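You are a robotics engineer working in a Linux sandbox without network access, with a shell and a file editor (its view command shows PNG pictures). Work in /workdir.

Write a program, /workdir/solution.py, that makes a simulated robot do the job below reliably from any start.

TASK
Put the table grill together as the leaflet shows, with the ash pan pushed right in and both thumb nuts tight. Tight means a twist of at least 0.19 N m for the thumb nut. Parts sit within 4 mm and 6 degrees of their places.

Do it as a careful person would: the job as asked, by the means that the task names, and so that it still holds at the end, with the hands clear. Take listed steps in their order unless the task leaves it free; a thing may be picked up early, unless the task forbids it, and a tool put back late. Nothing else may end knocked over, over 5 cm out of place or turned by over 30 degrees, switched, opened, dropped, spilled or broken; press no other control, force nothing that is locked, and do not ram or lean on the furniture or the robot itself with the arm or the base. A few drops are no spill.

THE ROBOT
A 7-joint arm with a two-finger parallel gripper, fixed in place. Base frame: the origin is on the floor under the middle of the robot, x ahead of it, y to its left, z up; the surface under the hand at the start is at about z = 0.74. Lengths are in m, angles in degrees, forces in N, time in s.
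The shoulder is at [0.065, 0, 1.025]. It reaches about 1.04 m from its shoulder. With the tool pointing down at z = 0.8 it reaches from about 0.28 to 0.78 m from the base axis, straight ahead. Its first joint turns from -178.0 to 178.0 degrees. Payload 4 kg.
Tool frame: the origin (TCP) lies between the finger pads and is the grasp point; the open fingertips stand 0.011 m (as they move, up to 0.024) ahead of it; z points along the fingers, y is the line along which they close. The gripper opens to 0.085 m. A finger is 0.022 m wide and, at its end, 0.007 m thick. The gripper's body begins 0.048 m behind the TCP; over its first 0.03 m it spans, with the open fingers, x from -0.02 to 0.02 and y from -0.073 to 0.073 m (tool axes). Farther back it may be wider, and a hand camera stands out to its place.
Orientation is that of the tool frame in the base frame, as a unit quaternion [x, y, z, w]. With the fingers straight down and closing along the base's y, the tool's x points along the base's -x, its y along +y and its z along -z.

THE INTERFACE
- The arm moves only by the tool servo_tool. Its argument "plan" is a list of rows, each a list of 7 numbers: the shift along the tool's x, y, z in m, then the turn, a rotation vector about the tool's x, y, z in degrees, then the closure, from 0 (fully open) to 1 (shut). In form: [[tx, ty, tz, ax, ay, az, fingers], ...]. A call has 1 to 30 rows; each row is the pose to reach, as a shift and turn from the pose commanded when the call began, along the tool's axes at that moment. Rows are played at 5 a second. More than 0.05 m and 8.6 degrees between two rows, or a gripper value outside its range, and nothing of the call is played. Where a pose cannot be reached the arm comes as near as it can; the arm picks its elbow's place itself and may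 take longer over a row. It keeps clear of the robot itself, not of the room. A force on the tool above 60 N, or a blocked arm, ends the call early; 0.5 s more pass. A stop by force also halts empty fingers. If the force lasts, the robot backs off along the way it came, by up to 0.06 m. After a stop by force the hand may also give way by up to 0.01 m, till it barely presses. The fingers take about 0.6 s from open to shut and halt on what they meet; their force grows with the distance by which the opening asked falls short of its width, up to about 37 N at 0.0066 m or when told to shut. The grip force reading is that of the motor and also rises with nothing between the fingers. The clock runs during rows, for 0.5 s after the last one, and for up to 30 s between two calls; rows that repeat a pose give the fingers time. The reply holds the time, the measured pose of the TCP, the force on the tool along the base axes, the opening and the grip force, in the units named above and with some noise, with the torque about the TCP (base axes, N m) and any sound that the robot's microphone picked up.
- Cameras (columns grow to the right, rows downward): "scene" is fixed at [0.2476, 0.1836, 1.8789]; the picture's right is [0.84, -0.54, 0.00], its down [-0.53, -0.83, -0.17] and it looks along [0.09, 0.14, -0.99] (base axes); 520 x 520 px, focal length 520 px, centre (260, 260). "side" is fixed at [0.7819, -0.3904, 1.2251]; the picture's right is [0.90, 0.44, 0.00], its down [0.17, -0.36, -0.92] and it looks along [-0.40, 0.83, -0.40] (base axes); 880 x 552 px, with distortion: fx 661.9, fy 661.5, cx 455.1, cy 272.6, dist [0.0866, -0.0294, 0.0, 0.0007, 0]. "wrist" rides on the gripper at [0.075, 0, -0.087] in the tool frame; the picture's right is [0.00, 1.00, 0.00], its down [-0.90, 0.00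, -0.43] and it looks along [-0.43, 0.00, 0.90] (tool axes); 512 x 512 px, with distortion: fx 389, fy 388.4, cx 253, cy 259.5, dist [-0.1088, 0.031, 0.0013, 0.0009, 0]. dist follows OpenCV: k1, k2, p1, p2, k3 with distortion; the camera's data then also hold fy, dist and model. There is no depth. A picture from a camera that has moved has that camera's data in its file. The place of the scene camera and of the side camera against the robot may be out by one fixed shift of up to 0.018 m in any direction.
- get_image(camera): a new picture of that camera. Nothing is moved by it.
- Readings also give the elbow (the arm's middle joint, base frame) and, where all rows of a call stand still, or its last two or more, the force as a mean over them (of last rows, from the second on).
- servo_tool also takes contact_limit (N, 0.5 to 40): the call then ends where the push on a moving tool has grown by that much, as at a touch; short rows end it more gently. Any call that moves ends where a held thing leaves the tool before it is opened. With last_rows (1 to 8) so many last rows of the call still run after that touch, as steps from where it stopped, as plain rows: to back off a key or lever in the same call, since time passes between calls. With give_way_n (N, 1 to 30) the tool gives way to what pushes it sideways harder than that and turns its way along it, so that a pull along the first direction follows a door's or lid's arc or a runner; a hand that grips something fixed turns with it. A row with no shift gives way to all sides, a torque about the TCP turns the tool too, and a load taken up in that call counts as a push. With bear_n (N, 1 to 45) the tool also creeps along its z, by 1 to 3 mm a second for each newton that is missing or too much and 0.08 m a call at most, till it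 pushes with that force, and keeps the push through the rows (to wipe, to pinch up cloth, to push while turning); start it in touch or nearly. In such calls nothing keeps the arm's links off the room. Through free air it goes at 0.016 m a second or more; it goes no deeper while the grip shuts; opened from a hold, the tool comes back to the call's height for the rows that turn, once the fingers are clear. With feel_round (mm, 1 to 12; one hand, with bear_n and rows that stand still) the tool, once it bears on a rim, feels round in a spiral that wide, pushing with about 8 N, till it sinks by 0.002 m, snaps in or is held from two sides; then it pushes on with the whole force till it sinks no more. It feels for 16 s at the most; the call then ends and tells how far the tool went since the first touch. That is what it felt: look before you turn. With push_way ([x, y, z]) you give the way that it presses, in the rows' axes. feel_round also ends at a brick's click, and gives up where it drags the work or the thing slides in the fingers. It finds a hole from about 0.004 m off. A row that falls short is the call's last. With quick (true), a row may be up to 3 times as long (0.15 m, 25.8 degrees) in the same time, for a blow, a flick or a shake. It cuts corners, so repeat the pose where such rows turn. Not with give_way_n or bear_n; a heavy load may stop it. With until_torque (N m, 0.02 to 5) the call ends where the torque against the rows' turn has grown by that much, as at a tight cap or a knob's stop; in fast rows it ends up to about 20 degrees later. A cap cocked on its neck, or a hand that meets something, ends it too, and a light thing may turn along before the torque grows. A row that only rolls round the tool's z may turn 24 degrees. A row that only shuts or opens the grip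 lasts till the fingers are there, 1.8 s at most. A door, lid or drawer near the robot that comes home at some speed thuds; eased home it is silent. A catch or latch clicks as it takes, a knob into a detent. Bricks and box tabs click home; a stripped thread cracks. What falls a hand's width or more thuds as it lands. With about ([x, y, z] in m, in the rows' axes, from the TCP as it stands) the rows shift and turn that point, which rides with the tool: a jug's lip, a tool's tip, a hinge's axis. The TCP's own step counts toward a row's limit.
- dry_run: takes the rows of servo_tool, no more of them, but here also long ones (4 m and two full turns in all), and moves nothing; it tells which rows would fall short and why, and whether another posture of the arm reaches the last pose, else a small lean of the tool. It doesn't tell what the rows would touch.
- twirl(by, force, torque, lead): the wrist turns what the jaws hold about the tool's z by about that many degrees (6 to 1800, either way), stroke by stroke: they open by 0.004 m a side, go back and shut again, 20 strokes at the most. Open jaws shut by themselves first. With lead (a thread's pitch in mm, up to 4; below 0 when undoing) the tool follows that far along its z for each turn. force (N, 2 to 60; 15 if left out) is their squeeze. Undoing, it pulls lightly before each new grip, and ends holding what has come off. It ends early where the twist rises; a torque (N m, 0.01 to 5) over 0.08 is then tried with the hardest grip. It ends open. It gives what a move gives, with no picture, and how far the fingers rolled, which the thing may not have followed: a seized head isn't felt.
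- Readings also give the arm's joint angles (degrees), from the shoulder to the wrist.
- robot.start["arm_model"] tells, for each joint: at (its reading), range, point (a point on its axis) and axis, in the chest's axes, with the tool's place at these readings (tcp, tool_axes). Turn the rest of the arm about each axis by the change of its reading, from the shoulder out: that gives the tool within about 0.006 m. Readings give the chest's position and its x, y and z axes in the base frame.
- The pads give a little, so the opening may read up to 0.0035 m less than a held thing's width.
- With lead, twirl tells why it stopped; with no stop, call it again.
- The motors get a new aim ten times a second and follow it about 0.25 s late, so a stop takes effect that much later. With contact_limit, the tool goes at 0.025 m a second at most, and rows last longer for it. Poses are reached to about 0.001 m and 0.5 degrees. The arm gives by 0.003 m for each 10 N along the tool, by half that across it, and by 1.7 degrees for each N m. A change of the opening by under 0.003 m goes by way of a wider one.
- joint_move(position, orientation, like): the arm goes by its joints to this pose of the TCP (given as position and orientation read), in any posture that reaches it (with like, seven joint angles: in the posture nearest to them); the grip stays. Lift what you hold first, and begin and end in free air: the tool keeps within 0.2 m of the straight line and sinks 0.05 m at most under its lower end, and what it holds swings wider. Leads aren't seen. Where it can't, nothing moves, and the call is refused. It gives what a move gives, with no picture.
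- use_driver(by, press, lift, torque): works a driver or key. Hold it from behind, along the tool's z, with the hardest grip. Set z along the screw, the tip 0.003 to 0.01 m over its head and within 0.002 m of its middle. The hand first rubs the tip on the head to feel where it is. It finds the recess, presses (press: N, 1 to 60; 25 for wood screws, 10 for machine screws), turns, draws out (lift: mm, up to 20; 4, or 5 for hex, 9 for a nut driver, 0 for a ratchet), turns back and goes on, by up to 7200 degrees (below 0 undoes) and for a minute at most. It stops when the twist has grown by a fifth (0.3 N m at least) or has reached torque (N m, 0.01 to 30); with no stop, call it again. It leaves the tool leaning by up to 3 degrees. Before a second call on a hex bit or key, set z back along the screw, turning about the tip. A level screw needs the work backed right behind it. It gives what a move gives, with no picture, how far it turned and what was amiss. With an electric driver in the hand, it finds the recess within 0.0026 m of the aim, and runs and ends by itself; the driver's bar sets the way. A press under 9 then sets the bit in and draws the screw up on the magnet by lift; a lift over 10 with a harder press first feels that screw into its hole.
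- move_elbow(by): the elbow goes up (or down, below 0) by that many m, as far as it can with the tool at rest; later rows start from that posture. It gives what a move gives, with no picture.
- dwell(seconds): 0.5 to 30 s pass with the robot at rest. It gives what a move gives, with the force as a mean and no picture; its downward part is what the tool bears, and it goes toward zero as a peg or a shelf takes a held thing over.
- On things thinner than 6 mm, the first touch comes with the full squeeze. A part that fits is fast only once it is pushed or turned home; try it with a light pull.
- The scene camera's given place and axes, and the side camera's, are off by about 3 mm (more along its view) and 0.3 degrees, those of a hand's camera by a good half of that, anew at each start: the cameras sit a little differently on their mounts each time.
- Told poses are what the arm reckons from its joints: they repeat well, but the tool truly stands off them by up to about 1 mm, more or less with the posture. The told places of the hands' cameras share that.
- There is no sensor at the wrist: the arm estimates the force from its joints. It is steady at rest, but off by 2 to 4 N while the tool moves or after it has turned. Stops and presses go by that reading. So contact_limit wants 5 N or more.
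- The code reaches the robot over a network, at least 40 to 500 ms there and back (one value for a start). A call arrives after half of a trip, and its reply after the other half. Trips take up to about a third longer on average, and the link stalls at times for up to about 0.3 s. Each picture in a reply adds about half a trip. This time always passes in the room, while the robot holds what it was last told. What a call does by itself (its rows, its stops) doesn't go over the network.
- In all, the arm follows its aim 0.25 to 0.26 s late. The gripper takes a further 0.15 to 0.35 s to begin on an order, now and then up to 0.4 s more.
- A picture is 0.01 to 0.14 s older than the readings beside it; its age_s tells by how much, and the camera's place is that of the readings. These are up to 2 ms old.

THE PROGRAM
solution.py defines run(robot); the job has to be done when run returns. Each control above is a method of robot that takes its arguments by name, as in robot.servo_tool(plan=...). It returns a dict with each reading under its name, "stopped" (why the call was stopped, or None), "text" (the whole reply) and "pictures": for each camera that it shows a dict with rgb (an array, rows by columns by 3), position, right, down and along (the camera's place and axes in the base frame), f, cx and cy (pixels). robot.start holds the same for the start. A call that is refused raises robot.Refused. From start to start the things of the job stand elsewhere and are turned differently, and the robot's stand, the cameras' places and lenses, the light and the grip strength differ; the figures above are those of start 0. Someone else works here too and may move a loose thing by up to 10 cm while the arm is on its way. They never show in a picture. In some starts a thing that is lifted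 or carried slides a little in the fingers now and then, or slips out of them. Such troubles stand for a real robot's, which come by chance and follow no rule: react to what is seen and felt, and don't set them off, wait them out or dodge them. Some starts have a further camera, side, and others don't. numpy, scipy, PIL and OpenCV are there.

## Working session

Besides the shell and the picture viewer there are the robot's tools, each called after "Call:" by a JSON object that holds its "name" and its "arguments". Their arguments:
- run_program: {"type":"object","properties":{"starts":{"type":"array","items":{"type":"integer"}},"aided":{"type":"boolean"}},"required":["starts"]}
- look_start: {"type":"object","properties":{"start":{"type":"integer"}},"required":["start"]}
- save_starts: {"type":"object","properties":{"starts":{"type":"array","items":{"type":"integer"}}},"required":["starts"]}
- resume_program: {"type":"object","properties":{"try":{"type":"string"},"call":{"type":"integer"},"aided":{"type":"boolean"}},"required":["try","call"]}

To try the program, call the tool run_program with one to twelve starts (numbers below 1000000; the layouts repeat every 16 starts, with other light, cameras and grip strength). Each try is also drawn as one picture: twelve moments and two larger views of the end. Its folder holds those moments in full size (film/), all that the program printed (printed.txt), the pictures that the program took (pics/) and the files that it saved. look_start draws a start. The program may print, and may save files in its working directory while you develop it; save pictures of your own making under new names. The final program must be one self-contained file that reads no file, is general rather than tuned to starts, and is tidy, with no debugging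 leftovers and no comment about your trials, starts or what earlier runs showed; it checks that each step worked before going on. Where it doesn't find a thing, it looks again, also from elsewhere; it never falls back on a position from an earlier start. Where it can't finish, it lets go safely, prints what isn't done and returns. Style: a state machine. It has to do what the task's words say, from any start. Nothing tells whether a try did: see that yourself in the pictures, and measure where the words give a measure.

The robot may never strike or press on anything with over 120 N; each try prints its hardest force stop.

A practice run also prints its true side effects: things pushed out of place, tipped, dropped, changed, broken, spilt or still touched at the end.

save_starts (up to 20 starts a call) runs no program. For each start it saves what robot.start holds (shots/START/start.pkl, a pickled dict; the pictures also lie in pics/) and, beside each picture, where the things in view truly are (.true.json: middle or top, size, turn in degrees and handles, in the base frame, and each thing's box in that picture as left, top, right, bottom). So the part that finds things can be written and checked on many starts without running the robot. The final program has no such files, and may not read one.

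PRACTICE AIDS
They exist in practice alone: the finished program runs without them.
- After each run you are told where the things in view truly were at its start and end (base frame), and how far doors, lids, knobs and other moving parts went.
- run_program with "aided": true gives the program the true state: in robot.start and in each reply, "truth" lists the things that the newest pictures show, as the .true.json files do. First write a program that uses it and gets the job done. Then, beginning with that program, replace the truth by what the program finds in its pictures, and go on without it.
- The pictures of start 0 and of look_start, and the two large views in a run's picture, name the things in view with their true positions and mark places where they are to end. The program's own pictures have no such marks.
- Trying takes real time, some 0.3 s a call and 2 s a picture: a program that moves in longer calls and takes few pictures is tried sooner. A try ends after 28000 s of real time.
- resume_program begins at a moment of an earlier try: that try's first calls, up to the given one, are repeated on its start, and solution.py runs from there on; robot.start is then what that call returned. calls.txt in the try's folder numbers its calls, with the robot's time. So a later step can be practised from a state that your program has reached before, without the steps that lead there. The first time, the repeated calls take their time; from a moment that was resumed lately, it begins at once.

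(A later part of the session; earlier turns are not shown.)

```bash
cd /workdir/dev; sed -n 1,270p src/g_job.py
```

```text
# ---------------------------------------------------------------------- the job

TIGHT = 0.30
PITCH = 1.0 * MM
MOST_TROUBLES, MOST_VISITS, LONGEST_TIME = 6, 90, 3000


class Job:
    """The state machine: every state is a method that returns the next state."""

    def __init__(self, robot):
        self.robot, self.arm, self.scene, self.optics = robot, Arm(robot), Scene(), Optics()
        self.views = []
        self.tasks = [(kind, index) for kind in STEPS for index in range(len(kind.seats))]
        self.thing = self.grip = self.held = self.place = self.seat = self.wanted = None
        self.troubles = self.visits = self.misses = 0
        overview = robot.start["pictures"]["scene"]
        drop = (TABLE - overview["position"][2]) / overview["along"][2]
        self.middle = bearing(np.add(overview["position"], drop * np.array(overview["along"])))

    def run(self):
        state = self.survey
        while state:
            self.visits += 1
            if self.troubles > MOST_TROUBLES or self.visits > MOST_VISITS or self.arm.time > LONGEST_TIME:
                state = self.give_up
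            try:
                state = state()
            except (Trouble, self.robot.Refused) as trouble:
                print(f"{state.__name__}: {trouble}")
                self.troubles += 1
                state = None if state == self.give_up else self.recover

    # ---- seeing

    def look(self):
        picture = self.robot.get_image(camera="wrist")["pictures"]["wrist"]
        return View(picture, self.arm.pose, self.arm.width, self.optics)

    def look_from(self, point, distance, roll):
        """A view of a point from above, the camera turned by roll against the arm's line."""
        for lean in range(0, 50, 4):
            outward = turn("z", bearing(point))
            tool = shift(*point) @ outward @ turn("y", -lean) @ pointing_down(roll) @ shift(0.02, 0, -distance)
            if strain(tool) < 0.8:
                break
        self.travel(within_reach(tool))
        return self.look()

    def sweep(self, bearings, reach=0.54, lean=6):
        for angle in sorted(bearings, key=lambda a: a * np.sign(bearings.mean() - bearing(self.arm.pose[:3, 3]))):
            self.travel(shift(*(SHOULDER + reach * heading(angle))[:2], TABLE + 0.41)
                        @ turn("z", angle) @ turn("y", -lean) @ pointing_down(90))
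            self.views.append(self.look())

    def cover(self):
        return moved(self.scene.box.pose, FIRE_BOX.corners)

    def whole_chart(self, cover=()):
        corners = [view.tool[:2, 3] + 0.42 * heading(angle)[:2] for view in self.views for angle in range(0, 360, 90)]
        return Chart(self.views, np.min(corners, 0), np.max(corners, 0), cover)

    def fitted(self, but):
        """The box and what sits in it, as things that may hide another."""
        return placed(other for other in self.scene.others(but) if other.seated)

    def spot(self, thing, views, within=0.06):
        """Finds a thing that stands on the table near its known place; tells whether it is there."""
        is_box = thing.kind is BOX
        chart = Chart(views, thing.pose[:2, 3] - within - 0.12, thing.pose[:2, 3] + within + 0.12,
                      () if is_box else self.cover())
        found = find(thing.kind, chart, [] if is_box else self.scene.others(thing), near=(thing.pose, within))
        if not found or found[0][0] < LEAST_MERIT - 0.1 * is_box:
            return False
        pose = min(thing.twins(found[0][1].pose), key=lambda twin: apart(twin, thing.pose)[1])
        if is_box:
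            self.move_box_to(pose)
        else:
            thing.pose = on_table(*pose[:2, 3], yaw_of(thing.pose if thing.kind is THUMB_NUT else pose))
        return True

    def holding(self):
        return self.held is not None and self.arm.width > max(MM, self.grip.width - 0.005)

    def measure_held(self, view, roll=0.0):
        """Fits the part in the fingers, also if it has slid; tells whether that worked."""
        if not self.holding():
            raise Trouble(f"the {self.thing.kind.name} is not in the fingers")
        pads = view.tool @ shift(z=self.grip.tip - 0.008)
        loose = 0.1 if self.grip.width < 0.006 else 0.6 + abs(roll) / 3

        def fit(pitch, unsure):
            guess = pads @ turn("y", pitch) @ inv(pads) @ view.tool @ self.held
            return Match(self.thing.shape, guess, [view], unsure, pads, self.fitted(self.thing))

        match = fit(0, spread(2.2, 0.3, 2.2, loose, 3, min(loose, 0.6)))
        if match.quality < 0.5:
            slid = [fit(pitch, spread(5, 0.3, 5, loose, 3, 0.2)) for pitch in (-24, -12, 0, 12, 24)]
            match = max([match, *slid], key=lambda other: other.quality + 0.1 * (other is match))
        if match.quality > LEAST_QUALITY:
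            self.held = inv(view.tool) @ match.pose
        self.thing.pose = view.tool @ self.held
        return match.quality > LEAST_QUALITY

    def measure_box(self, view):
        """Fits the box in a view; tells whether it is in its place, as far as the view shows."""
        box = self.scene.box
        match = Match(FIRE_BOX, on_table(*box.pose[:2, 3], yaw_of(box.pose)), [view],
                      spread(1.5, 1.5, 0.7, 0, 0, 0.3), blockers=placed([self.thing]) + self.fitted(box))
        if match.count > 60 and match.quality > LEAST_QUALITY:
            self.move_box_to(match.pose)
        return match.count <= 60 or match.quality > LEAST_QUALITY

    def move_box_to(self, pose):
        """Takes note of a new pose of the box, with all that is seated in it."""
        change = pose @ inv(self.scene.box.pose)
        for thing in self.scene.things:
            if thing.seated:
                thing.pose = change @ thing.pose

    def measure_seated(self, views):
        """Fits the part at its seat and cocked in it; gives the likeliest fit."""
        thing, seated = self.thing, self.scene.box.pose @ self.seat
        guesses = [seated, shift(*0.01 * self.scene.box.pose[:3, :3] @ unit(thing.kind.entry)) @ seated]
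        for way, axis in ((0, "y"), (1, "x")) * (thing.kind is not ASH_PAN):
            half = thing.shape.corners[..., way].max()
            angle = min(10, np.degrees(0.006 / half)) * (1 - 2 * way)
            for sign in (1, -1):
                pivot = shift(*sign * half * np.eye(3)[way])
                guesses.append(seated @ pivot @ turn(axis, sign * angle) @ inv(pivot))
        tilt = 0.3 if thing.kind is ASH_PAN else 2
        matches = [Match(thing.shape, guess, views, spread(1.5, 1.5, 1.5, tilt, tilt, 1), blockers=self.fitted(thing))
                   for guess in guesses]
        return max(matches, key=lambda match: match.quality + 0.06 * (match is matches[0]))

    # ---- moving

    def travel(self, goal):
        self.arm.raise_elbow()
        carried = self.thing if self.held is not None else None
        legs = self.scene.route(self.arm.pose, self.arm.roll, goal, self.arm.width, carried, self.held)
        self.arm.follow(legs, *((0.04, 7.5) if carried is None else (0.03, 6.0)))

    def close_on(self, tool, grip):
        """Brings the open fingers round a thing and shuts them."""
        arm = self.arm
        arm.go(within_reach(backed_off(tool, 0.05)))
        if not arm.feel(tool, 7.0, 0.004):
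            raise Trouble("the fingers met something")
        arm.settle(tool, 0.8 * MM)
        arm.open_to(0)
        if not max(MM, grip.width - 0.004) < arm.width < grip.width + 0.004:
            raise Trouble("the fingers did not close on the part")

    def lower(self, tool, direction, past=0.0, limit=6.0):
        """Feels its way to a pose, or a little past it; gives how far it stayed short of it."""
        self.arm.feel(shift(*(past * direction)) @ tool, limit, 0.002)
        return (tool[:3, 3] - self.arm.pose[:3, 3]) @ direction

    def let_go(self, opening):
        self.held = None
        self.arm.open_to(opening)
        self.arm.go(within_reach(backed_off(self.arm.pose, 0.06)), 0.02)

    def seated_tool(self, offset):
        """The tool's pose with the held part at an offset (in the box's frame) from its seat."""
        nudge = np.array(self.thing.kind.nudges[self.misses % len(self.thing.kind.nudges)]) * MM
        return self.scene.box.pose @ shift(*(offset + nudge)) @ self.seat @ inv(self.held)

    def pickup(self):
        if self.place is None:
            return self.scene.pickup(self.thing, self.thing.kind.grips)
        return self.scene.pickup(self.thing, self.wanted, self.wanted)

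    # ---- states: getting ready

    def survey(self):
        """Looks over the table until the fire box is found."""
        self.views = []
        for offsets in (np.arange(-66, 61, 21), np.array([-100, -83, 75, 92])):
            self.sweep(self.middle + offsets)
            chart = self.whole_chart()
            found = find(BOX, chart, [])
            if found and found[0][0] > LEAST_MERIT - 0.1:
                self.scene.box = Thing(BOX, found[0][1].pose)
                self.scene.box.seated = True
                self.scene.things = [self.scene.box] + [
                    Thing(LEAFLET, level @ LEAFLET_LEAN)
                    for score, level in chart.search(leaflet_stencil(), 1) if score > 0.7]
                return self.calibrate
        raise Trouble("the fire box is not in sight")

    def calibrate(self):
        """Views the box from four sides, to tell its front and to learn the camera's true mount."""
        box = self.scene.box
        close = [self.look_from(moved(box.pose, 0.105 * UP), distance, roll)
                 for distance, roll in ((0.15, 125), (0.09, 45), (0.15, -35), (0.09, -115))]
        views = close + [view for view in self.views if view.sees(box.pose, box.shape.points).mean() > 0.6]
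        match = calibrate_mount(FIRE_BOX, box.pose, views)
        turned = Match(FIRE_BOX, match.pose @ turn("z", 180), views, spread(1, 1, 0, 0, 0, 0.5))
        if turned.quality > match.quality:
            match = calibrate_mount(FIRE_BOX, turned.pose, views)
        if match.quality < 0.5:
            raise Trouble("the fire box does not look as it should")
        box.pose = match.pose
        self.views += close
        return self.take_stock

    def take_stock(self):
        """Finds all the parts, looking again from elsewhere for those that are missing."""
        scene = self.scene
        for first, reach, lean in ((-66, 0.54, 6), (-76, 0.56, 16), (-76, 0.42, 0)):
            if lean != 6 or not self.views:
                self.sweep(self.middle + np.arange(first, 65, 21), reach, lean)
            chart = self.whole_chart(self.cover())
            missing = []
            for kind in (ASH_PAN, COAL_GRATE, GRILL_HANDLE, THUMB_NUT, FIRE_BRICK, WIND_SHIELD, COOKING_GRID):
                count = len(kind.seats) - sum(thing.kind is kind for thing in scene.things)
                found = [match for merit, match in find(kind, chart, scene.things, count)
                         if merit > LEAST_MERIT][:count] if count else []
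                scene.things += [Thing(kind, match.pose) for match in found]
                missing += [kind.name] * (count - len(found))
            if not missing:
                break
        self.views = []
        if missing:
            raise Trouble("not in sight: " + ", ".join(missing))
        if scene.table is None:
            scene.table = outline_of(np.vstack([thing.footprint(below=0.01) for thing in scene.things]))
        return self.choose

    def choose(self):
        if not self.tasks:
            return self.finish
        if sum(bool(thing.kind.seats) for thing in self.scene.things) < sum(len(kind.seats) for kind in STEPS):
            return self.take_stock
        return self.arrange if self.tasks[0][0] is ASH_PAN else self.plan_step

    def arrange(self):
        """Makes room for the box to stand where the arm can do every step."""
        self.scene.box_way, self.grip, in_the_way = self.scene.box_plan()
        for thing in in_the_way:
            if self.scene.pickup(thing, thing.kind.grips):
                self.thing, self.place, self.wanted = thing, None, thing.kind.fitting
                return self.fetch
        if in_the_way:
            self.thing = in_the_way[0]
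            raise Trouble(f"the {self.thing.kind.name} is in the way and out of reach")
        return self.slide_box if self.grip else self.plan_step

    def slide_box(self):
        """Leads the box over the table by one of its walls."""
        arm, box, grip, way = self.arm, self.scene.box, self.grip, self.scene.box_way
        self.thing, before = box, box.pose
        arm.open_to(grip.opening)
        self.travel(within_reach(backed_off(box.pose @ grip.pose, 0.07)))
        if not self.spot(box, [self.look()], 0.12):
            return self.seek_box
        if apart(before, box.pose)[0] > 0.006:
            return self.arrange
        self.close_on(box.pose @ grip.pose, grip)
        tools = level_poses(way) @ grip.pose
        start = arm.pose @ inv(tools[0])
        try:
            arm.follow([[arm.pose, *(raised(start @ tool, 0.003) for tool in tools)]], 0.008, 2.5)
        finally:
            led = arm.pose @ inv(grip.pose)
            box.pose = on_table(*led[:2, 3], yaw_of(led))
        arm.go(raised(arm.pose, -0.002))
        arm.open_to(grip.opening)
```

```bash
cd /workdir/dev; sed -n 271,520p src/g_job.py; cat x_debug.py src/x_debug.py 2>/dev/null; cat build.py tl.sh tr.sh
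```

```text
        arm.go(within_reach(raised(arm.pose, 0.1)))
        return self.arrange if self.spot(box, [self.look()], 0.05) else self.seek_box

    def plan_step(self):
        """Picks the part for the next seat; one that can't go straight there is first laid nearer."""
        scene, (kind, index) = self.scene, self.tasks[0]
        parts = scene.loose(kind)
        self.wanted = scene.usable_grips(parts[0], index)
        if not self.wanted:
            self.thing = scene.box
            raise Trouble(f"the hand does not get to the seat of the {kind.name}")
        for choice, prices, self.place in ((self.wanted, self.wanted, index), (kind.grips, None, None)):
            options = [(pickup[0], part) for part in parts if (pickup := scene.pickup(part, choice, prices))]
            if options:
                self.thing = min(options, key=lambda option: option[0])[1]
                return self.fetch
        for other in sorted(scene.loose(), key=lambda other: apart(other.pose, parts[0].pose)[0])[1:4]:
            without = Scene()
            without.things = scene.others(other)
            if without.pickup(parts[0], kind.grips) and scene.pickup(other, other.kind.grips):
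                self.thing, self.wanted = other, other.kind.fitting
                return self.fetch
        self.thing = parts[0]
        raise Trouble(f"the {kind.name} is out of reach")

    # ---- states: fitting a part

    def fetch(self):
        """Looks at the part from close by, takes it and lifts it."""
        arm, thing, before = self.arm, self.thing, self.thing.pose
        _, grip, twin, roll = self.pickup()
        self.grip = grip
        arm.open_to(grip.opening)
        self.travel(within_reach(backed_off(twin @ grip.rolled(roll))))
        if not self.spot(thing, [self.look()]):
            return self.seek
        tool = thing.pose @ inv(before) @ twin @ grip.rolled(roll)
        distance, angle = apart(before, thing.pose)
        if distance > 0.012 or angle > 10 or strain(tool) > 1:
            return self.choose
        self.close_on(tool, grip)
        self.held, self.misses = inv(grip.pose), 0
        lifted = within_reach(raised(arm.pose, 0.012))
        arm.follow([[arm.pose, lifted, within_reach(raised(lifted, 0.025))]], 0.012, 3.0)
        measured = self.measure_held(self.look(), roll)
        return self.line_up if measured and self.place is not None else self.set_aside

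    def set_aside(self):
        """Sets the held part down at a free spot."""
        spot = self.scene.free_spot(self.thing, self.held, self.grip.opening, self.wanted)
        if spot is None:
            raise Trouble(f"there is no room for the {self.thing.kind.name}")
        self.travel(raised(spot @ inv(self.held), 0.03))
        if self.measure_held(self.look()):
            self.arm.go(raised(spot @ inv(self.held), 0.012))
        self.lower(spot @ inv(self.held), -UP, 0.0015)
        self.thing.pose = spot
        self.let_go(self.grip.opening)
        return self.choose

    def line_up(self):
        """Carries the part to its seat's entry, and measures it and the box in one picture."""
        arm, scene, thing, kind = self.arm, self.scene, self.thing, self.thing.kind
        cost, self.seat = min(((scene.seating_cost(thing, place, self.held, self.grip.width + LETTING_GO), place)
                               for place in thing.twins(kind.seats[self.place])), key=lambda option: option[0])
        if cost == np.inf:
            return self.set_aside
        if apart(arm.pose, self.seated_tool(kind.entry))[0] > 0.01:
            self.travel(self.seated_tool(kind.entry))
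        for _ in range(3):
            view = self.look()
            if not self.measure_held(view):
                return self.set_aside
            if not self.measure_box(view):
                return self.seek_box
            distance, angle = apart(arm.pose, self.seated_tool(kind.entry))
            arm.settle(self.seated_tool(kind.entry))
            if distance < 0.004 and angle < 2.5:
                break
        return {ASH_PAN: self.slide_in, THUMB_NUT: self.start_nut}.get(kind, self.lower_in)

    def back_out(self):
        """After a miss: back to the entry, to measure again."""
        if not self.arm.feel(self.seated_tool(self.thing.kind.entry), 20.0, 0.005) and self.holding():
            return self.release
        self.misses += 1
        if self.misses >= len(self.thing.kind.nudges):
            self.troubles += 1
            return self.set_aside
        return self.seek_box if self.misses == 2 and self.thing.kind is ASH_PAN else self.line_up

    def slide_in(self):
        """Slides the pan through the slot and pushes it right home."""
        arm, inward = self.arm, self.scene.box.pose[:3, 1]
        if not arm.feel(self.seated_tool((0, -0.085, 0.003)), 7.0, 0.003):
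            return self.back_out
        if self.lower(self.seated_tool((0, -0.008, 0.0015)), inward, 0, 10.0) > 0.01:
            return self.back_out
        if self.lower(self.seated_tool((0, 0, 0.001)), inward, 0.0035, 7.0) > 0.002:
            return self.back_out
        return self.release

    def lower_in(self):
        """Lowers the part to just above its seat, or as near to it as the fingers can go."""
        thing = self.thing
        goal = self.seated_tool(thing.kind.short * UP)
        expected = goal @ self.held
        if self.lower(goal, -UP) > 0.002:
            return self.back_out
        self.measure_held(self.look())
        distance, angle = apart(thing.pose, expected)
        return self.release if distance < 0.004 and angle < 4 else self.back_out

    def start_nut(self):
        """Lowers the nut over the stud's tip, down to the first thread."""
        if not 0.003 < self.lower(self.seated_tool((0, 0, 0)), -UP, 0, 5.0) < 0.0095:
            return self.back_out
        return self.tighten

    def tighten(self):
        """Runs the nut down stroke by stroke and tightens it."""
        arm, width = self.arm, self.grip.width
        lowest = self.seated_tool((0, 0, 0))[:3, 3]
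        height, lead = arm.pose[2, 3] - lowest[2], PITCH * STROKE / 360
        self.held, self.thing.pose = None, self.scene.box.pose @ self.seat
        running = True
        for _ in range(26):
            place = lowest + max(height, 0) * UP
            if apart(arm.pose, pointing_down(yaw_of(arm.pose)))[1] > 1.2:
                arm.open_to(width + 0.009)
                arm.go(shift(*place) @ pointing_down(yaw_of(arm.pose)))
            arm.stroke(place, width + 0.009, width - 0.003 if running else None, lead)
            height -= lead
            if running:
                running = height > -0.001 and not arm.stopped
                continue
            arm.note(self.robot.twirl(by=STROKE - 10, force=15, torque=TIGHT, lead=PITCH / MM))
            if arm.stopped and "torque" in arm.stopped:
                return self.release
        raise Trouble("the thumb nut does not come tight")

    def release(self):
        self.thing.pose = self.scene.box.pose @ self.seat
        self.let_go(self.grip.width + (0.012 if self.thing.kind is THUMB_NUT else LETTING_GO))
        return self.inspect

    def inspect(self):
        """Checks that the part sits in its seat; in doubt, also from another side."""
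        thing, box = self.thing, self.scene.box
        self.arm.open_to(FULL_OPENING)
        views = [self.look()]
        for _ in range(2):
            self.measure_box(views[-1])
            match = self.measure_seated(views)
            distance, angle = apart(match.pose, box.pose @ self.seat)
            standing_out = moved(inv(box.pose), match.pose[:3, 3])[1] - self.seat[1, 3] < -0.002
            if match.quality > 0.4 and distance < 0.004 and angle < 5 and not (thing.kind is ASH_PAN and standing_out):
                thing.pose, thing.seated = box.pose @ self.seat, True
                self.tasks.pop(0)
                self.troubles = self.visits = 0
                return self.choose
            if len(views) == 1:
                side = posture(self.arm.pose)[2]
                views.append(self.look_from(thing.pose[:3, 3] + 0.02 * UP, 0.13, side - np.copysign(100, side)))
        if match.quality <= 0.4 or thing.kind is THUMB_NUT:
            raise Trouble(f"the {thing.kind.name} is not in its seat")
        thing.pose = match.pose
        return self.retake

    def retake(self):
        """Takes a part that sits badly in the fingers again."""
        tool = self.thing.pose @ self.grip.pose
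        if not self.scene.hand_clear(tool, self.grip.width + LETTING_GO, self.thing, -MM):
            raise Trouble(f"the {self.thing.kind.name} sits badly and is out of the fingers' reach")
        self.arm.open_to(self.grip.width + LETTING_GO)
        self.travel(within_reach(backed_off(tool, 0.06)))
        self.close_on(tool, self.grip)
        self.held = inv(self.grip.pose)
        return self.back_out

    # ---- states: when something is amiss

    def seek_box(self):
        """Looks for the box when it is not where it was."""
        box = self.scene.box
        self.arm.go(within_reach(raised(self.arm.pose, 0.03)))
        views = []
        for roll in (60, -60):
            views.append(self.look_from(moved(box.pose, 0.105 * UP), 0.22, roll))
            if self.spot(box, views, 0.13):
                return self.line_up if self.holding() and self.place is not None else self.choose
        raise Trouble("the fire box is not in sight")

    def seek(self):
        """Looks round for a part that is not where it was; else it is searched for all over the table."""
        thing = self.thing
        self.arm.open_to(FULL_OPENING)
        thing.pose = on_table(*thing.pose[:2, 3], yaw_of(thing.pose))
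        views = []
        for distance, roll in ((0.27, 70), (0.27, -70), (0.18, 0)):
            views.append(self.look_from(thing.pose[:3, 3], distance, roll))
            if self.spot(thing, views, 0.16):
                return self.choose
        self.scene.things.remove(thing)
        self.thing = None
        return self.choose

    def recover(self):
        """Keeps what is in the fingers; else opens them, draws back and looks again."""
        arm = self.arm
        if self.scene.table is None:
            return self.survey
        if self.holding():
            arm.go(within_reach(raised(arm.pose, 0.02)))
            return self.set_aside
        if self.held is not None:
            self.thing.pose, self.held = arm.pose @ self.held, None
        if self.grip and arm.width < self.grip.opening - 0.002:
            arm.open_to(self.grip.opening)
        arm.go(within_reach(backed_off(arm.pose, 0.05)))
        if self.thing is None or self.thing.seated:
            return self.seek_box
        return self.seek

    def finish(self):
        self.arm.go(within_reach(raised(self.arm.pose, 0.08)))
        print("The grill is put together.")

    def give_up(self):
        """Sets down what is held, draws the hand back and tells what is left."""
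        print("Not done: " + (", ".join(kind.name for kind, _ in self.tasks) or "drawing the hand back"))
        if self.holding():
            self.arm.feel(raised(self.arm.pose, TABLE - (self.arm.pose @ self.held)[2, 3] - 0.002), 6.0, 0.004)
        self.let_go(self.grip.opening if self.grip else FULL_OPENING)


def run(robot):
    Job(robot).run()
import pickle,time,traceback,sys
LONGEST_TIME=1500
_LOG=open('trace.txt','w'); _D=dict(views=[],matches=[],t=0.0,truth=None,job=None,depth=0,state='')
def _w(*a): print('%6.1f'%_D['t'],*a,file=_LOG,flush=True)
_print=print
def print(*a,**k):
    if 'file' in k: return _print(*a,**k)
    _w('PRINT',*a); _print(*[str(x)[:150] for x in a],**k)
np.set_printoptions(precision=2,suppress=True,linewidth=200)
_SH={FIRE_BOX:'box',PAN:'pan',BRICK:'brick',GRATE:'grate',HANDLE:'handle',NUT:'nut',SHIELD:'shield',GRID:'grid'}
def _six(P): return untwist(P)*[1e3,1e3,1e3,57.3,57.3,57.3]
class _Robot:
    def __init__(s,r): s.r=r; s.start=r.start; s.Refused=r.Refused; s.n=0
    def __getattr__(s,name):
        def call(**k):
            rep=getattr(s.r,name)(**k); s.n+=1; _D['t']=rep.get('time_s',_D['t'])
            if rep.get('truth'): _D['truth']=rep['truth']
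            if name!='get_image':
                kk={a:(len(b) if a=='plan' else b) for a,b in k.items()}
                extra=[l for l in rep['text'].split('\n') if not any(l.startswith(x) for x in ('time_s','position','orientation','wrist_','width','gripper_force','joint angles','elbow','chest','truth'))]
                _w('  #%d'%s.n,name,kk,'p',np.array(rep['position'])*1e3,'F',np.array(rep['wrist_force']),'w%.1f'%(rep['width']*1e3),'q',np.array(rep['joint angles']).round().astype(int)[[2,3,5,6]],'|',(rep['stopped'] or '')[:60 if name=='servo_tool' else 300],' '.join(l for l in extra if not l.startswith(('joints allow','mean force','stopped in row')))[:400])
            return rep
        return call
_NM={'ash pan':'drawer','fire brick':'brick','coal grate':'grate','handle':'handle','thumb nut':'nut','wind shield':'shield','cooking grid':'grid','fire box':'body'}
def _tr():
    j=_D['job']
    if not(j and j.thing and _D['truth']): return ''
    try:
        L=[t for t in _D['truth'] if 'centre' in t or 'middle' in t]; P=j.thing.pose if j.held is None else j.arm.pose@j.held
        c=moved(P,j.thing.shape.corners.reshape(-1,3)); c=(c.min(0)+c.max(0))/2
        t=min(L,key=lambda t:norm(np.array(t.get('centre',t.get('middle')))-c))
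        return 'TRUE '+' '.join(str(v) for k,v in t.items() if k not in('size','box','handles'))[:110]+' mine %s'%(c*1e3).round(1)
    except Exception as e: return repr(e)
_vi=View.__init__
def _view(s,picture,tool,width,err):
    _vi(s,picture,tool,width,err); s.id=len(_D['views'])
    _D['views'].append(dict({k:v for k,v in picture.items() if k!='rgb'},png=cv2.imencode('.png',picture['rgb'])[1],tool=tool,width=width,state=_D['state'],t=_D['t'],truth=_D['truth'],err=err.mount_error.copy())); _w('  view',s.id,_tr())
View.__init__=_view
_mi=Match.__init__
def _match(s,shape,guess,views,unsure,about=None,blockers=(),mount_spread=None):
    _mi(s,shape,guess,views,unsure,about,blockers,mount_spread)
    s.rec=dict(shape=_SH.get(shape),guess=guess,pose=s.pose,views=[v.id for v in views],unsure=unsure,about=about,blockers=[(_SH.get(a),b) for a,b in blockers if a in _SH],quality=s.quality,state=_D['state'],err=views[0].optics.mount_error.copy())
    if not _D['depth']: _note(s)
def _note(s,x=''):
    r=s.rec; _D['matches'].append(r); A=r['about'] if r['about'] is not None and not x else r['guess']
    _w('  match',len(_D['matches'])-1,r['shape'],'v',r['views'],'q%.2f n%d'%(s.quality,s.count),x,'d',_six(inv(A)@s.pose@inv(r['guess'])@A),'at',np.r_[s.pose[:3,3]*1e3,yaw_of(s.pose)])
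Match.__init__=_match
_find=find
def find(*a,**k):
    _D['depth']+=1
    try: F=_find(*a,**k)
    finally: _D['depth']-=1
    for merit,m in F[:(a[3] if len(a)>3 else 1)+1]: _note(m,'merit %.2f'%merit)
    return F
def _wrap(name):
    f=getattr(Job,name)
    def g(self):
        _D['state']=name; _w('STATE',name,self.thing.kind.name if self.thing else '','place',self.place,'grip',(self.grip.lean,round(self.grip.width*1e3)) if self.grip else '')
        return f(self)
    g.__name__=name; setattr(Job,name,g)
import inspect as _ins
for _n,_f in list(vars(Job).items()):
    if callable(_f) and not _n.startswith('_') and _n not in ('run','look','whole_chart','pickup','cover','holding','fitted') and len(_ins.signature(_f).parameters)==1: _wrap(_n)
def run(robot):
    t=time.time(); job=Job(_Robot(robot)); _D['job']=job
    try: job.run()
    except Exception: _w(traceback.format_exc()); _print(traceback.format_exc()[-900:])
    _w('END real %.0f cpu %.0f'%(time.time()-t,time.process_time()),'err',job.optics.mount_error*[1e3,1e3,1e3,57.3,57.3,57.3])
    pickle.dump(dict(views=_D['views'],matches=_D['matches'],things=[(t.kind.name,t.pose,t.seated) for t in job.scene.things]),open('dbg.pkl','wb'))
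import sys,glob
parts=[open(f).read().strip('\n') for f in sorted(glob.glob('/workdir/dev/src/*.py'))]+[open(f).read() for f in sys.argv[1:]]
open('/workdir/solution.py','w').write('\n\n\n'.join(parts)+'\n')
#!/bin/bash
# timeline of states
for r in "$@"; do for d in /workdir/runs/$r*/; do echo "== $(basename $d) $(tail -1 $d/trace.txt | cut -c1-28)"; grep -E "STATE|PRINT" $d/trace.txt | grep -v -E "STATE (choose|plan_step|release)" | awk '{ if($2=="PRINT"){$2="";printf "\n  !!%s\n",$0} else {k=$4; if($5!="place")k=$5; if(k!=last){printf "[%s] ",k; last=k}; printf "%d:%s ", $1,$3}}'; echo; done; done
#!/bin/bash
# trace between times: tr.sh run t0 t1 [regex]
awk -v a=$2 -v b=$3 '$1>=a&&$1<=b' /workdir/runs/$1*/trace.txt | grep -E "${4:-.}" | sed "s/  */ /g; s/servo_tool {'plan': /s/; s/, 'contact_limit':/ cl/; s/the force on the tool.*//; s/\[ /[/g" | cut -c1-${5:-170}
```

```bash
cd /workdir/dev; cat src/c_vision.py src/c_vision2.py
```

```text
# ----------------------------------------------------------------------- vision

class Optics:
    """What is learnt about the hand camera: the error of its mount and its colour cast."""

    def __init__(self):
        self.mount_error = np.zeros(6)
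        self.casts = []


class View:
    """A picture of the hand camera with the pose that the tool had."""

    def __init__(self, picture, tool, width, optics):
        axes = np.array([picture["right"], picture["down"], picture["along"]]).T
        self.told = frame(Rotation.from_matrix(axes).as_matrix(), picture["position"])
        self.tool, self.optics = tool, optics
        self.fingers = hand_shape(round(max(width, 0) / MM), False)
        self.focal = np.array([picture["f"], picture.get("fy", picture["f"])])
        self.centre = np.array([picture["cx"], picture["cy"]])
        self.lens = np.array(picture.get("dist", np.zeros(5)), float)
        self.image = cv2.GaussianBlur(picture["rgb"].astype(np.float32) + 25, (0, 0), 0.7)
        self.size = np.array(self.image.shape[1::-1])
        self.grain = max(np.sqrt(np.median((np.diff(np.log(self.image), axis=1) ** 2).mean(2))), 0.004)
        colours = self.image[::4, ::4].reshape(-1, 3)
        self.white = np.median(colours[colours.sum(1) >= np.percentile(colours.sum(1), 82)], axis=0)
        optics.casts.append(np.log(self.white[0] / self.white[2]))

    @property
    def camera(self):
        return self.told @ twist(self.optics.mount_error)

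    def pixels(self, points):
        """Where points, given in the camera's frame, fall in the picture."""
        flat = np.clip(points[..., :2] / np.maximum(points[..., 2:], 1e-3), -1.1, 1.1)
        x, y = flat[..., 0], flat[..., 1]
        k1, k2, p1, p2, k3 = self.lens
        r = x * x + y * y
        radial = 1 + r * (k1 + r * (k2 + r * k3))
        return np.stack([x * radial + 2 * p1 * x * y + p2 * (r + 2 * x * x),
                         y * radial + 2 * p2 * x * y + p1 * (r + 2 * y * y)], -1) * self.focal + self.centre

    def sees(self, pose, points, blockers=()):
        """Which points of a thing are in the picture and not behind anything."""
        pixels = self.pixels(moved(inv(self.camera) @ pose, points))
        seen = ((pixels > 4) & (pixels < self.size - 5)).all(1)
        for shape, place in [(self.fingers, self.tool), *blockers]:
            eye = moved(inv(place), self.camera[:3, 3])
            seen[seen] = ~shape.hides(moved(inv(place) @ pose, points[seen]), eye)
        return seen

    def layers(self):
        """Edge directions (three channels), darkness, warmth, and what the fingers leave free."""
        free = np.ones(self.size[::-1], np.float32)
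        for corners in moved(inv(self.camera) @ self.tool, self.fingers.corners):
            cv2.fillConvexPoly(free, cv2.convexHull(self.pixels(corners).astype(np.int32)), 0)
        free = cv2.erode(free, np.ones((7, 7)), borderValue=0)
        light, warmth = np.log(self.image.mean(2)), np.log(self.image[..., 0] / self.image[..., 2])
        cast = min(np.log(self.white[0] / self.white[2]), np.percentile(self.optics.casts, 40) + 0.05)
        warmth = np.clip((warmth - cast - 0.15) / 0.25, 0, 1)
        dark = np.clip((np.log(self.white.mean()) - light - 0.6) / 0.4, 0, 1) * (1 - warmth)
        dx, dy = cv2.Sobel(light, -1, 1, 0, scale=1 / 8), cv2.Sobel(light, -1, 0, 1, scale=1 / 8)
        ridge = cv2.Canny((4000 * dx).astype(np.int16), (4000 * dy).astype(np.int16), 30, 30, L2gradient=True) > 0
        blur = 0.003 * self.focal[0] / (1.15 * (self.camera[2, 3] - TABLE))
        edges = np.dstack([dx * dx, dx * dy, dy * dy]) * (2.5 * blur * ridge / (dx * dx + dy * dy + 0.0005))[..., None]
        layers = np.dstack([edges, dark, warmth, np.ones_like(free)]) * free[..., None]
        return cv2.GaussianBlur(layers.astype(np.float32), (0, 0), blur)


def sample(image, pixels):
    return cv2.remap(image, pixels.astype(np.float32), None, cv2.INTER_LINEAR)


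class Edges:
    """The edges that a thing should show in a view, and what the picture has across them."""

    def __init__(self, view, shape, pose, about, blockers, reach):
        points, drawn = shape.outline(moved(inv(pose), view.camera[:3, 3]))
        drawn[drawn] = view.sees(pose, points[drawn], [(shape, pose), *blockers])
        relative = inv(view.camera) @ pose
        points = moved(relative, points[drawn])
        pixels = view.pixels(points)
        along = view.pixels(points + shape.tangents[drawn] @ relative[:3, :3].T * MM) - pixels
        along = unit(along)
        normal = along[:, ::-1] * [-1, 1]
        pull = np.c_[normal, -(normal * points[:, :2]).sum(1) / points[:, 2]] * view.focal[0] / points[:, 2:]
        self.by_mount = -np.c_[pull, np.cross(points, pull)]
        relative = inv(about) @ view.camera
        pull = pull @ relative[:3, :3].T
        self.by_pose = np.c_[pull, np.cross(moved(relative, points), pull)]
        self.offsets = np.arange(-2 * reach, 2 * reach + 1) / 2
        self.drawn, self.pixels = drawn, pixels
        self.strength = self.contrast = np.zeros((len(pixels), len(self.offsets)))
        if len(pixels):
            steps = np.arange(-2 * reach - 1, 2 * reach + 2)[:, None] / 2
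            across = pixels[:, None] + steps * normal[:, None]
            profile = sum(sample(view.image, across + side * along[:, None]) for side in (-1.5, 0, 1.5)) / 3
            inside = ((across > 1) & (across < view.size - 2)).all(2)[:, 1:-1]
            self.strength = inside * np.sqrt(((profile[:, 2:] - profile[:, :-2]) ** 2).mean(2))
            self.contrast = self.strength / np.maximum(profile[:, 1:-1].mean(2), 25) / view.grain

    def peaks(self):
        """How clear an edge is at each offset, from 0 to 1."""
        strength = np.pad(self.strength, ((0, 0), (1, 1)), constant_values=np.inf)
        peaked = (self.strength >= strength[:, 2:]) & (self.strength >= strength[:, :-2])
        excess = np.maximum(self.contrast - 1.2, 0)
        return peaked * excess / (excess + 2.5)

    def nearest(self):
        """The offset of each point's likeliest edge, and how clear that edge is."""
        peaks = self.peaks()
        rows = np.arange(len(peaks))
        best = (peaks * np.exp(-(self.offsets / self.offsets[-1]) ** 2)).argmax(1).clip(1, peaks.shape[1] - 2)
        before, at, after = (self.strength[rows, best + k] for k in (-1, 0, 1))
        fine = 0.25 * (before - after) / np.minimum(before - 2 * at + after, -1e-6)
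        return self.offsets[best] + np.clip(fine, -0.3, 0.3), peaks[rows, best]


def spread(x, y, z, roll, pitch, yaw):
    """How unsure a pose is, from millimetres and degrees."""
    return np.r_[np.array([x, y, z]) * MM, np.radians([roll, pitch, yaw])] + 1e-7


def scan(edges, unsure):
    """Tries steps in the three least known directions; gives the one that meets most edges."""
    slopes = np.vstack([e.by_pose for e in edges])
    ranges = 2 * unsure * np.percentile(np.abs(slopes), 90, axis=0)
    counts = np.clip(np.round(ranges / 1.2), 0, 10).astype(int) * (ranges >= np.sort(ranges)[-3])
    steps = np.array(list(itertools.product(*(np.arange(-n, n + 1) / max(n, 1) for n in counts))))
    blur = max(1.5, 1.1 * (ranges / np.maximum(counts, 1))[counts > 0].max(initial=0))
    offsets = np.arange(2 * len(edges[0].offsets) - 1) - len(edges[0].offsets) + 1
    bell = np.exp(-0.5 * (offsets / blur) ** 2)
    peaks = np.vstack([e.peaks() for e in edges])
    width = peaks.shape[1]
    votes = np.max([peaks[:, k:k + 1] * bell[width - 1 - k:2 * width - 1 - k] for k in range(width)], 0)
    votes -= votes.mean(1, keepdims=True)
    kept = np.linspace(0, len(votes) - 1, min(len(votes), 600)).astype(int)
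    places = np.clip(np.rint(2 * (steps * 2 * unsure) @ slopes[kept].T + width // 2), 0, width - 1).astype(int)
    scores = votes[kept, places].mean(1) * np.exp(-0.12 * (steps ** 2).sum(1))
    return steps[scores.argmax()] * 2 * unsure


class Match:
    """A shape fitted to the edges in some views, starting from a guess of its pose.

    The guess is unsure by a spread in the frame `about` (else in its own). With a
    mount spread, the error of the camera's mount is fitted too and corrected.
    """

    def __init__(self, shape, guess, views, unsure, about=None, blockers=(), mount_spread=None):
        self.pose, self.quality, self.count = guess, 0.0, 0
        handle = np.eye(4) if about is None else inv(guess) @ about

        def edges_within(reach):
            return [Edges(view, shape, self.pose, self.pose @ handle, blockers, reach) for view in views]

        def move_by(step):
            self.pose = self.pose @ handle @ twist(step) @ inv(handle)

        for share in (1.0, 0.3):
            slopes = np.vstack([e.by_pose for e in edges_within(1)])
            if len(slopes) < 8:
                return
            reach = np.percentile(norm(2 * share * unsure * slopes, axis=1), 90)
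            if reach > 2:
                move_by(scan(edges_within(int(min(reach + 2, 40))), share * unsure))
        priors = np.r_[unsure, np.full(6, 1e-9) if mount_spread is None else mount_spread]
        for reach in (3, 3, 2, 2):
            edges = edges_within(reach)
            slopes = np.vstack([np.c_[e.by_pose, e.by_mount] for e in edges]) * priors
            offsets, clarity = np.hstack([e.nearest() for e in edges])
            if len(offsets) < 8:
                return
            drift = np.r_[untwist(inv(guess @ handle) @ self.pose @ handle),
                          np.zeros(6) if mount_spread is None else views[0].optics.mount_error] / priors
            step = np.zeros(12)
            for _ in range(6):
                weights = clarity / (1 + ((offsets - slopes @ step) / (0.35 * reach)) ** 2) ** 2
                normal = slopes.T @ (slopes * weights[:, None]) * 0.5 + np.eye(12)
                step = np.linalg.solve(normal, slopes.T @ (weights * offsets) * 0.5 - drift)
            move_by(step[:6] * unsure)
            views[0].optics.mount_error += step[6:] * priors[6:]
        hits = clarity * (np.abs(offsets - slopes @ step) < 0.9)
        axes = np.hstack([np.abs(shape.tangents[e.drawn]).argmax(1) for e in edges])
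        counts = np.bincount(axes)
        self.quality = np.average(np.bincount(axes, hits) / np.maximum(counts, 1), weights=counts ** 0.4)
        self.count = len(hits)


def calibrate_mount(shape, pose, views):
    """Learns the camera's true mount from views of a thing on the table, taken from several sides."""
    error = views[0].optics.mount_error
    for unsure in (3.5, 1.5):
        slopes, offsets = [np.eye(5) * 0.02], [np.zeros(5)]
        matches = [Match(shape, pose, [view], spread(unsure, unsure, unsure, 0, 0, 0.3 * unsure)) for view in views]
        for view, match in zip(views, matches):
            weight = match.quality ** 2 * np.array([1, 1, 0.5])
            slopes.append(weight[:, None] * np.c_[np.eye(3)[:, :2], -view.camera[:3, :3]])
            offsets.append(weight * (match.pose - pose)[:3, 3])
        step = np.linalg.lstsq(np.vstack(slopes), np.hstack(offsets))[0]
        error[:3] += step[2:]
        pose = shift(*step[:2]) @ pose @ turn("z", np.median([yaw_of(inv(pose) @ match.pose) for match in matches]))
    for _ in range(3):
        match = Match(shape, pose, views, spread(0.5, 0.5, 0, 0, 0, 0.2), mount_spread=spread(2, 2, 4, 0.2, 0.2, 0.2))
        pose = match.pose
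    return match
# ---------------------------------------------------------------- finding things

CELL = 4 * MM
UP = np.array([0.0, 0.0, 1.0])


class Chart:
    """Views laid onto level planes and averaged: only what is at that height stays sharp.

    `cover` holds the corners of upright blocks that hide what is behind them.
    """

    def __init__(self, views, low, high, cover=(), floor=TABLE):
        self.views, self.low, self.cover, self.floor, self.levels = views, np.array(low), cover, floor, {}
        self.cells = np.dstack(np.meshgrid(*(np.arange(a, b, CELL) for a, b in zip(low, high))))

    def uncovered(self, eye, z):
        mask = np.ones(self.cells.shape[:2], np.float32)
        for corners in self.cover:
            if corners[:, 2].max() > z:
                stretch = (eye[2] - z) / np.maximum(eye[2] - np.maximum(corners[:, 2:], z), 0.01)
                shadow = (eye[:2] + (corners[:, :2] - eye[:2]) * stretch - self.low) / CELL
                cv2.fillConvexPoly(mask, cv2.convexHull(np.rint(shadow).astype(np.int32)), 0)
        return mask[..., None]

    def level(self, height):
        """Per cell: the edge's doubled direction (two channels), darkness, warmth and how well it is seen."""
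        if height not in self.levels:
            points = np.dstack([self.cells, np.full(self.cells.shape[:2], self.floor + height)]).astype(np.float32)
            total = 0.0
            for view in self.views:
                relative = inv(view.camera).astype(np.float32)
                local = cv2.transform(points, relative[:3])
                pixels = view.pixels(local).astype(np.float32)
                xx, xy, yy, dark, warmth, free = sample(view.layers, pixels).transpose(2, 0, 1)
                (u_y, v_y), (u_x, v_x) = (slope.transpose(2, 0, 1) for slope in np.gradient(pixels, axis=(0, 1)))
                u, v = u_x + 1j * u_y, v_x + 1j * v_y
                edge = xx * u * u + 2 * xy * u * v + yy * v * v
                size = xx * np.abs(u) ** 2 + 2 * xy * (u * v.conj()).real + yy * np.abs(v) ** 2
                edge *= np.minimum(xx + yy, 1) / (size + 1e-6)
                nearness = (0.16 / (local ** 2).sum(2, keepdims=True)) ** 2
                layers = np.dstack([edge.real, edge.imag, dark, warmth, free]) * nearness
                total = total + layers * self.uncovered(view.camera[:3, 3], self.floor + height)
            total = (total / (total[..., 4:] + 0.02)).astype(np.float32)
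            self.levels[height] = total[..., :4].copy(), total[..., 4].copy()
        return self.levels[height]

    def off_floor(self):
        """Which cells are not part of a wide wooden surface."""
        layers, seen = self.level(0)
        return cv2.blur(layers[..., 3], (37, 37)) < 0.5 * cv2.blur(seen, (37, 37))

    def scores(self, stencil, yaw):
        """How well the stencil, turned by yaw, suits each cell."""
        rows, columns = self.cells.shape[:2]
        margin = int(reach_of(stencil) / CELL) + 2
        total = np.zeros((rows + 2 * margin, columns + 2 * margin), np.float32)
        for height, weight, points in stencil:
            weight = np.r_[turn("z", 2 * yaw)[:2, :2] @ weight[:2], weight[2:]]
            layer = cv2.transform(self.level(height)[0], weight[None])
            for x, y in margin - np.rint(points @ turn("z", yaw)[:2, :2].T / CELL).astype(int):
                total[y:y + rows, x:x + columns] += layer
        return total[margin:-margin, margin:-margin].copy()

    def search(self, stencil, count, turns=360, allowed=True):
        """The likeliest few level poses of a stencil, as pairs of score and pose."""
        steps = max(1, round(np.radians(turns) * reach_of(stencil) / 0.012))
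        found = []
        for yaw in np.arange(steps) * turns / steps:
            scores = self.scores(stencil, yaw) * np.float32(allowed)
            peaks = np.flatnonzero((scores == cv2.dilate(scores, np.ones((5, 5)))) & (scores > 0.1))
            for peak in peaks[np.argsort(-scores.flat[peaks])[:count]]:
                found.append((scores.flat[peak], self.cells.reshape(-1, 2)[peak], yaw))
        kept = []
        for score, place, yaw in sorted(found, key=lambda entry: -entry[0]):
            if len(kept) < count and all(
                    norm(place - other) > 0.012 or abs(wrap((yaw - turned) * 360 / turns)) > 50
                    for _, other, turned in kept):
                kept.append((score, place, yaw))
        return [(score, shift(*place, self.floor) @ turn("z", yaw)) for score, place, yaw in kept]


def reach_of(stencil):
    return max(norm(points, axis=1).max() for _, _, points in stencil)


def grouped(points, weights, most):
    """A stencil: some of the points, in groups of one height and one weight per channel."""
    kept = np.random.default_rng(0).permutation(len(points))[:most]
    keys = np.c_[np.round(points[:, 2] / 0.006) * 0.006, np.round(weights, 1)][kept] + 0.0
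    return [(key[0], key[1:] / len(kept), points[kept][(keys == key).all(1), :2])
            for key in np.unique(keys, axis=0)]


def along(tangents):
    """Weights that answer to edges along level tangents."""
    doubled = -(tangents[:, 0] + 1j * tangents[:, 1]) ** 2
    return np.c_[doubled.real, doubled.imag, np.zeros((len(tangents), 2))]


@functools.lru_cache(maxsize=None)
def stencil_of(shape, tipped=(0, 0)):
    """How a shape looks from above when it lies tipped by so many degrees about its x and y."""
    rest = resting(shape, tipped)
    above = moved(inv(rest), 9 * UP)
    points, drawn = shape.outline(above)
    drawn &= ~shape.hides(points, above) & (np.abs(shape.tangents @ rest[2, :3]) < 0.1)
    drawn &= (shape.first + shape.second) @ rest[2, :3] > 0
    edges, tangents = moved(rest, points[drawn]), shape.tangents[drawn] @ rest[:3, :3].T
    bands = np.round(edges[:, 2] / 0.006)
    usual = (bands[:, None] == bands).mean(1) > 0.07
    upright = np.abs(tangents[:, 0]) > 0.7
    stencil = [group for chosen in (upright, ~upright) for group in grouped(
        edges[usual & chosen], along(tangents[usual & chosen]) * (0.25 + 0.5 * chosen[usual].mean()),
        round(40 + 60 * chosen[usual].mean()))]
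    levels = np.array([height for height, _, _ in stencil])

    corners = moved(rest, shape.corners)
    low, high = corners.min(1), corners.max(1)
    spans = (np.arange(a - 0.02, b + 0.02, 0.002) for a, b in zip(low.min(0)[:2], high.max(0)[:2]))
    cells = np.array(list(itertools.product(*spans)))
    outside = np.maximum(low[:, :2] - cells[:, None], cells[:, None] - high[:, :2]).max(2)
    tops = np.where(outside < -0.002, high[:, 2], -1)
    paints, heights = np.array(shape.paints)[tops.argmax(1)], tops.max(1)
    cells = np.c_[cells, levels[np.abs(heights[:, None] - levels).argmin(1)]]
    ring = (outside.min(1) > 0.012) & (outside.min(1) < 0.02)
    dark, warm = (heights > 0) & (paints == "black"), (heights > 0) & np.isin(paints, ("wood", "brass"))
    for chosen, tint in ((ring, (-0.3, -0.4)), (dark, (0.4, 0)), (warm, (-0.2, 0.4)), ((heights > 0) & ~warm, (0, -0.3))):
        stencil += grouped(cells[chosen], np.tile((0, 0, *tint), (chosen.sum(), 1)), 30)
    return stencil


def resting(shape, tipped=(0, 0)):
    """The pose of a shape that lies tipped on the plane z = 0."""
    pose = turn("xy", tipped)
    corners = moved(pose, shape.corners.reshape(-1, 3))
    return shift(*(-(corners.min(0) + corners.max(0))[:2] / 2 * any(tipped)), -corners[:, 2].min()) @ pose
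```

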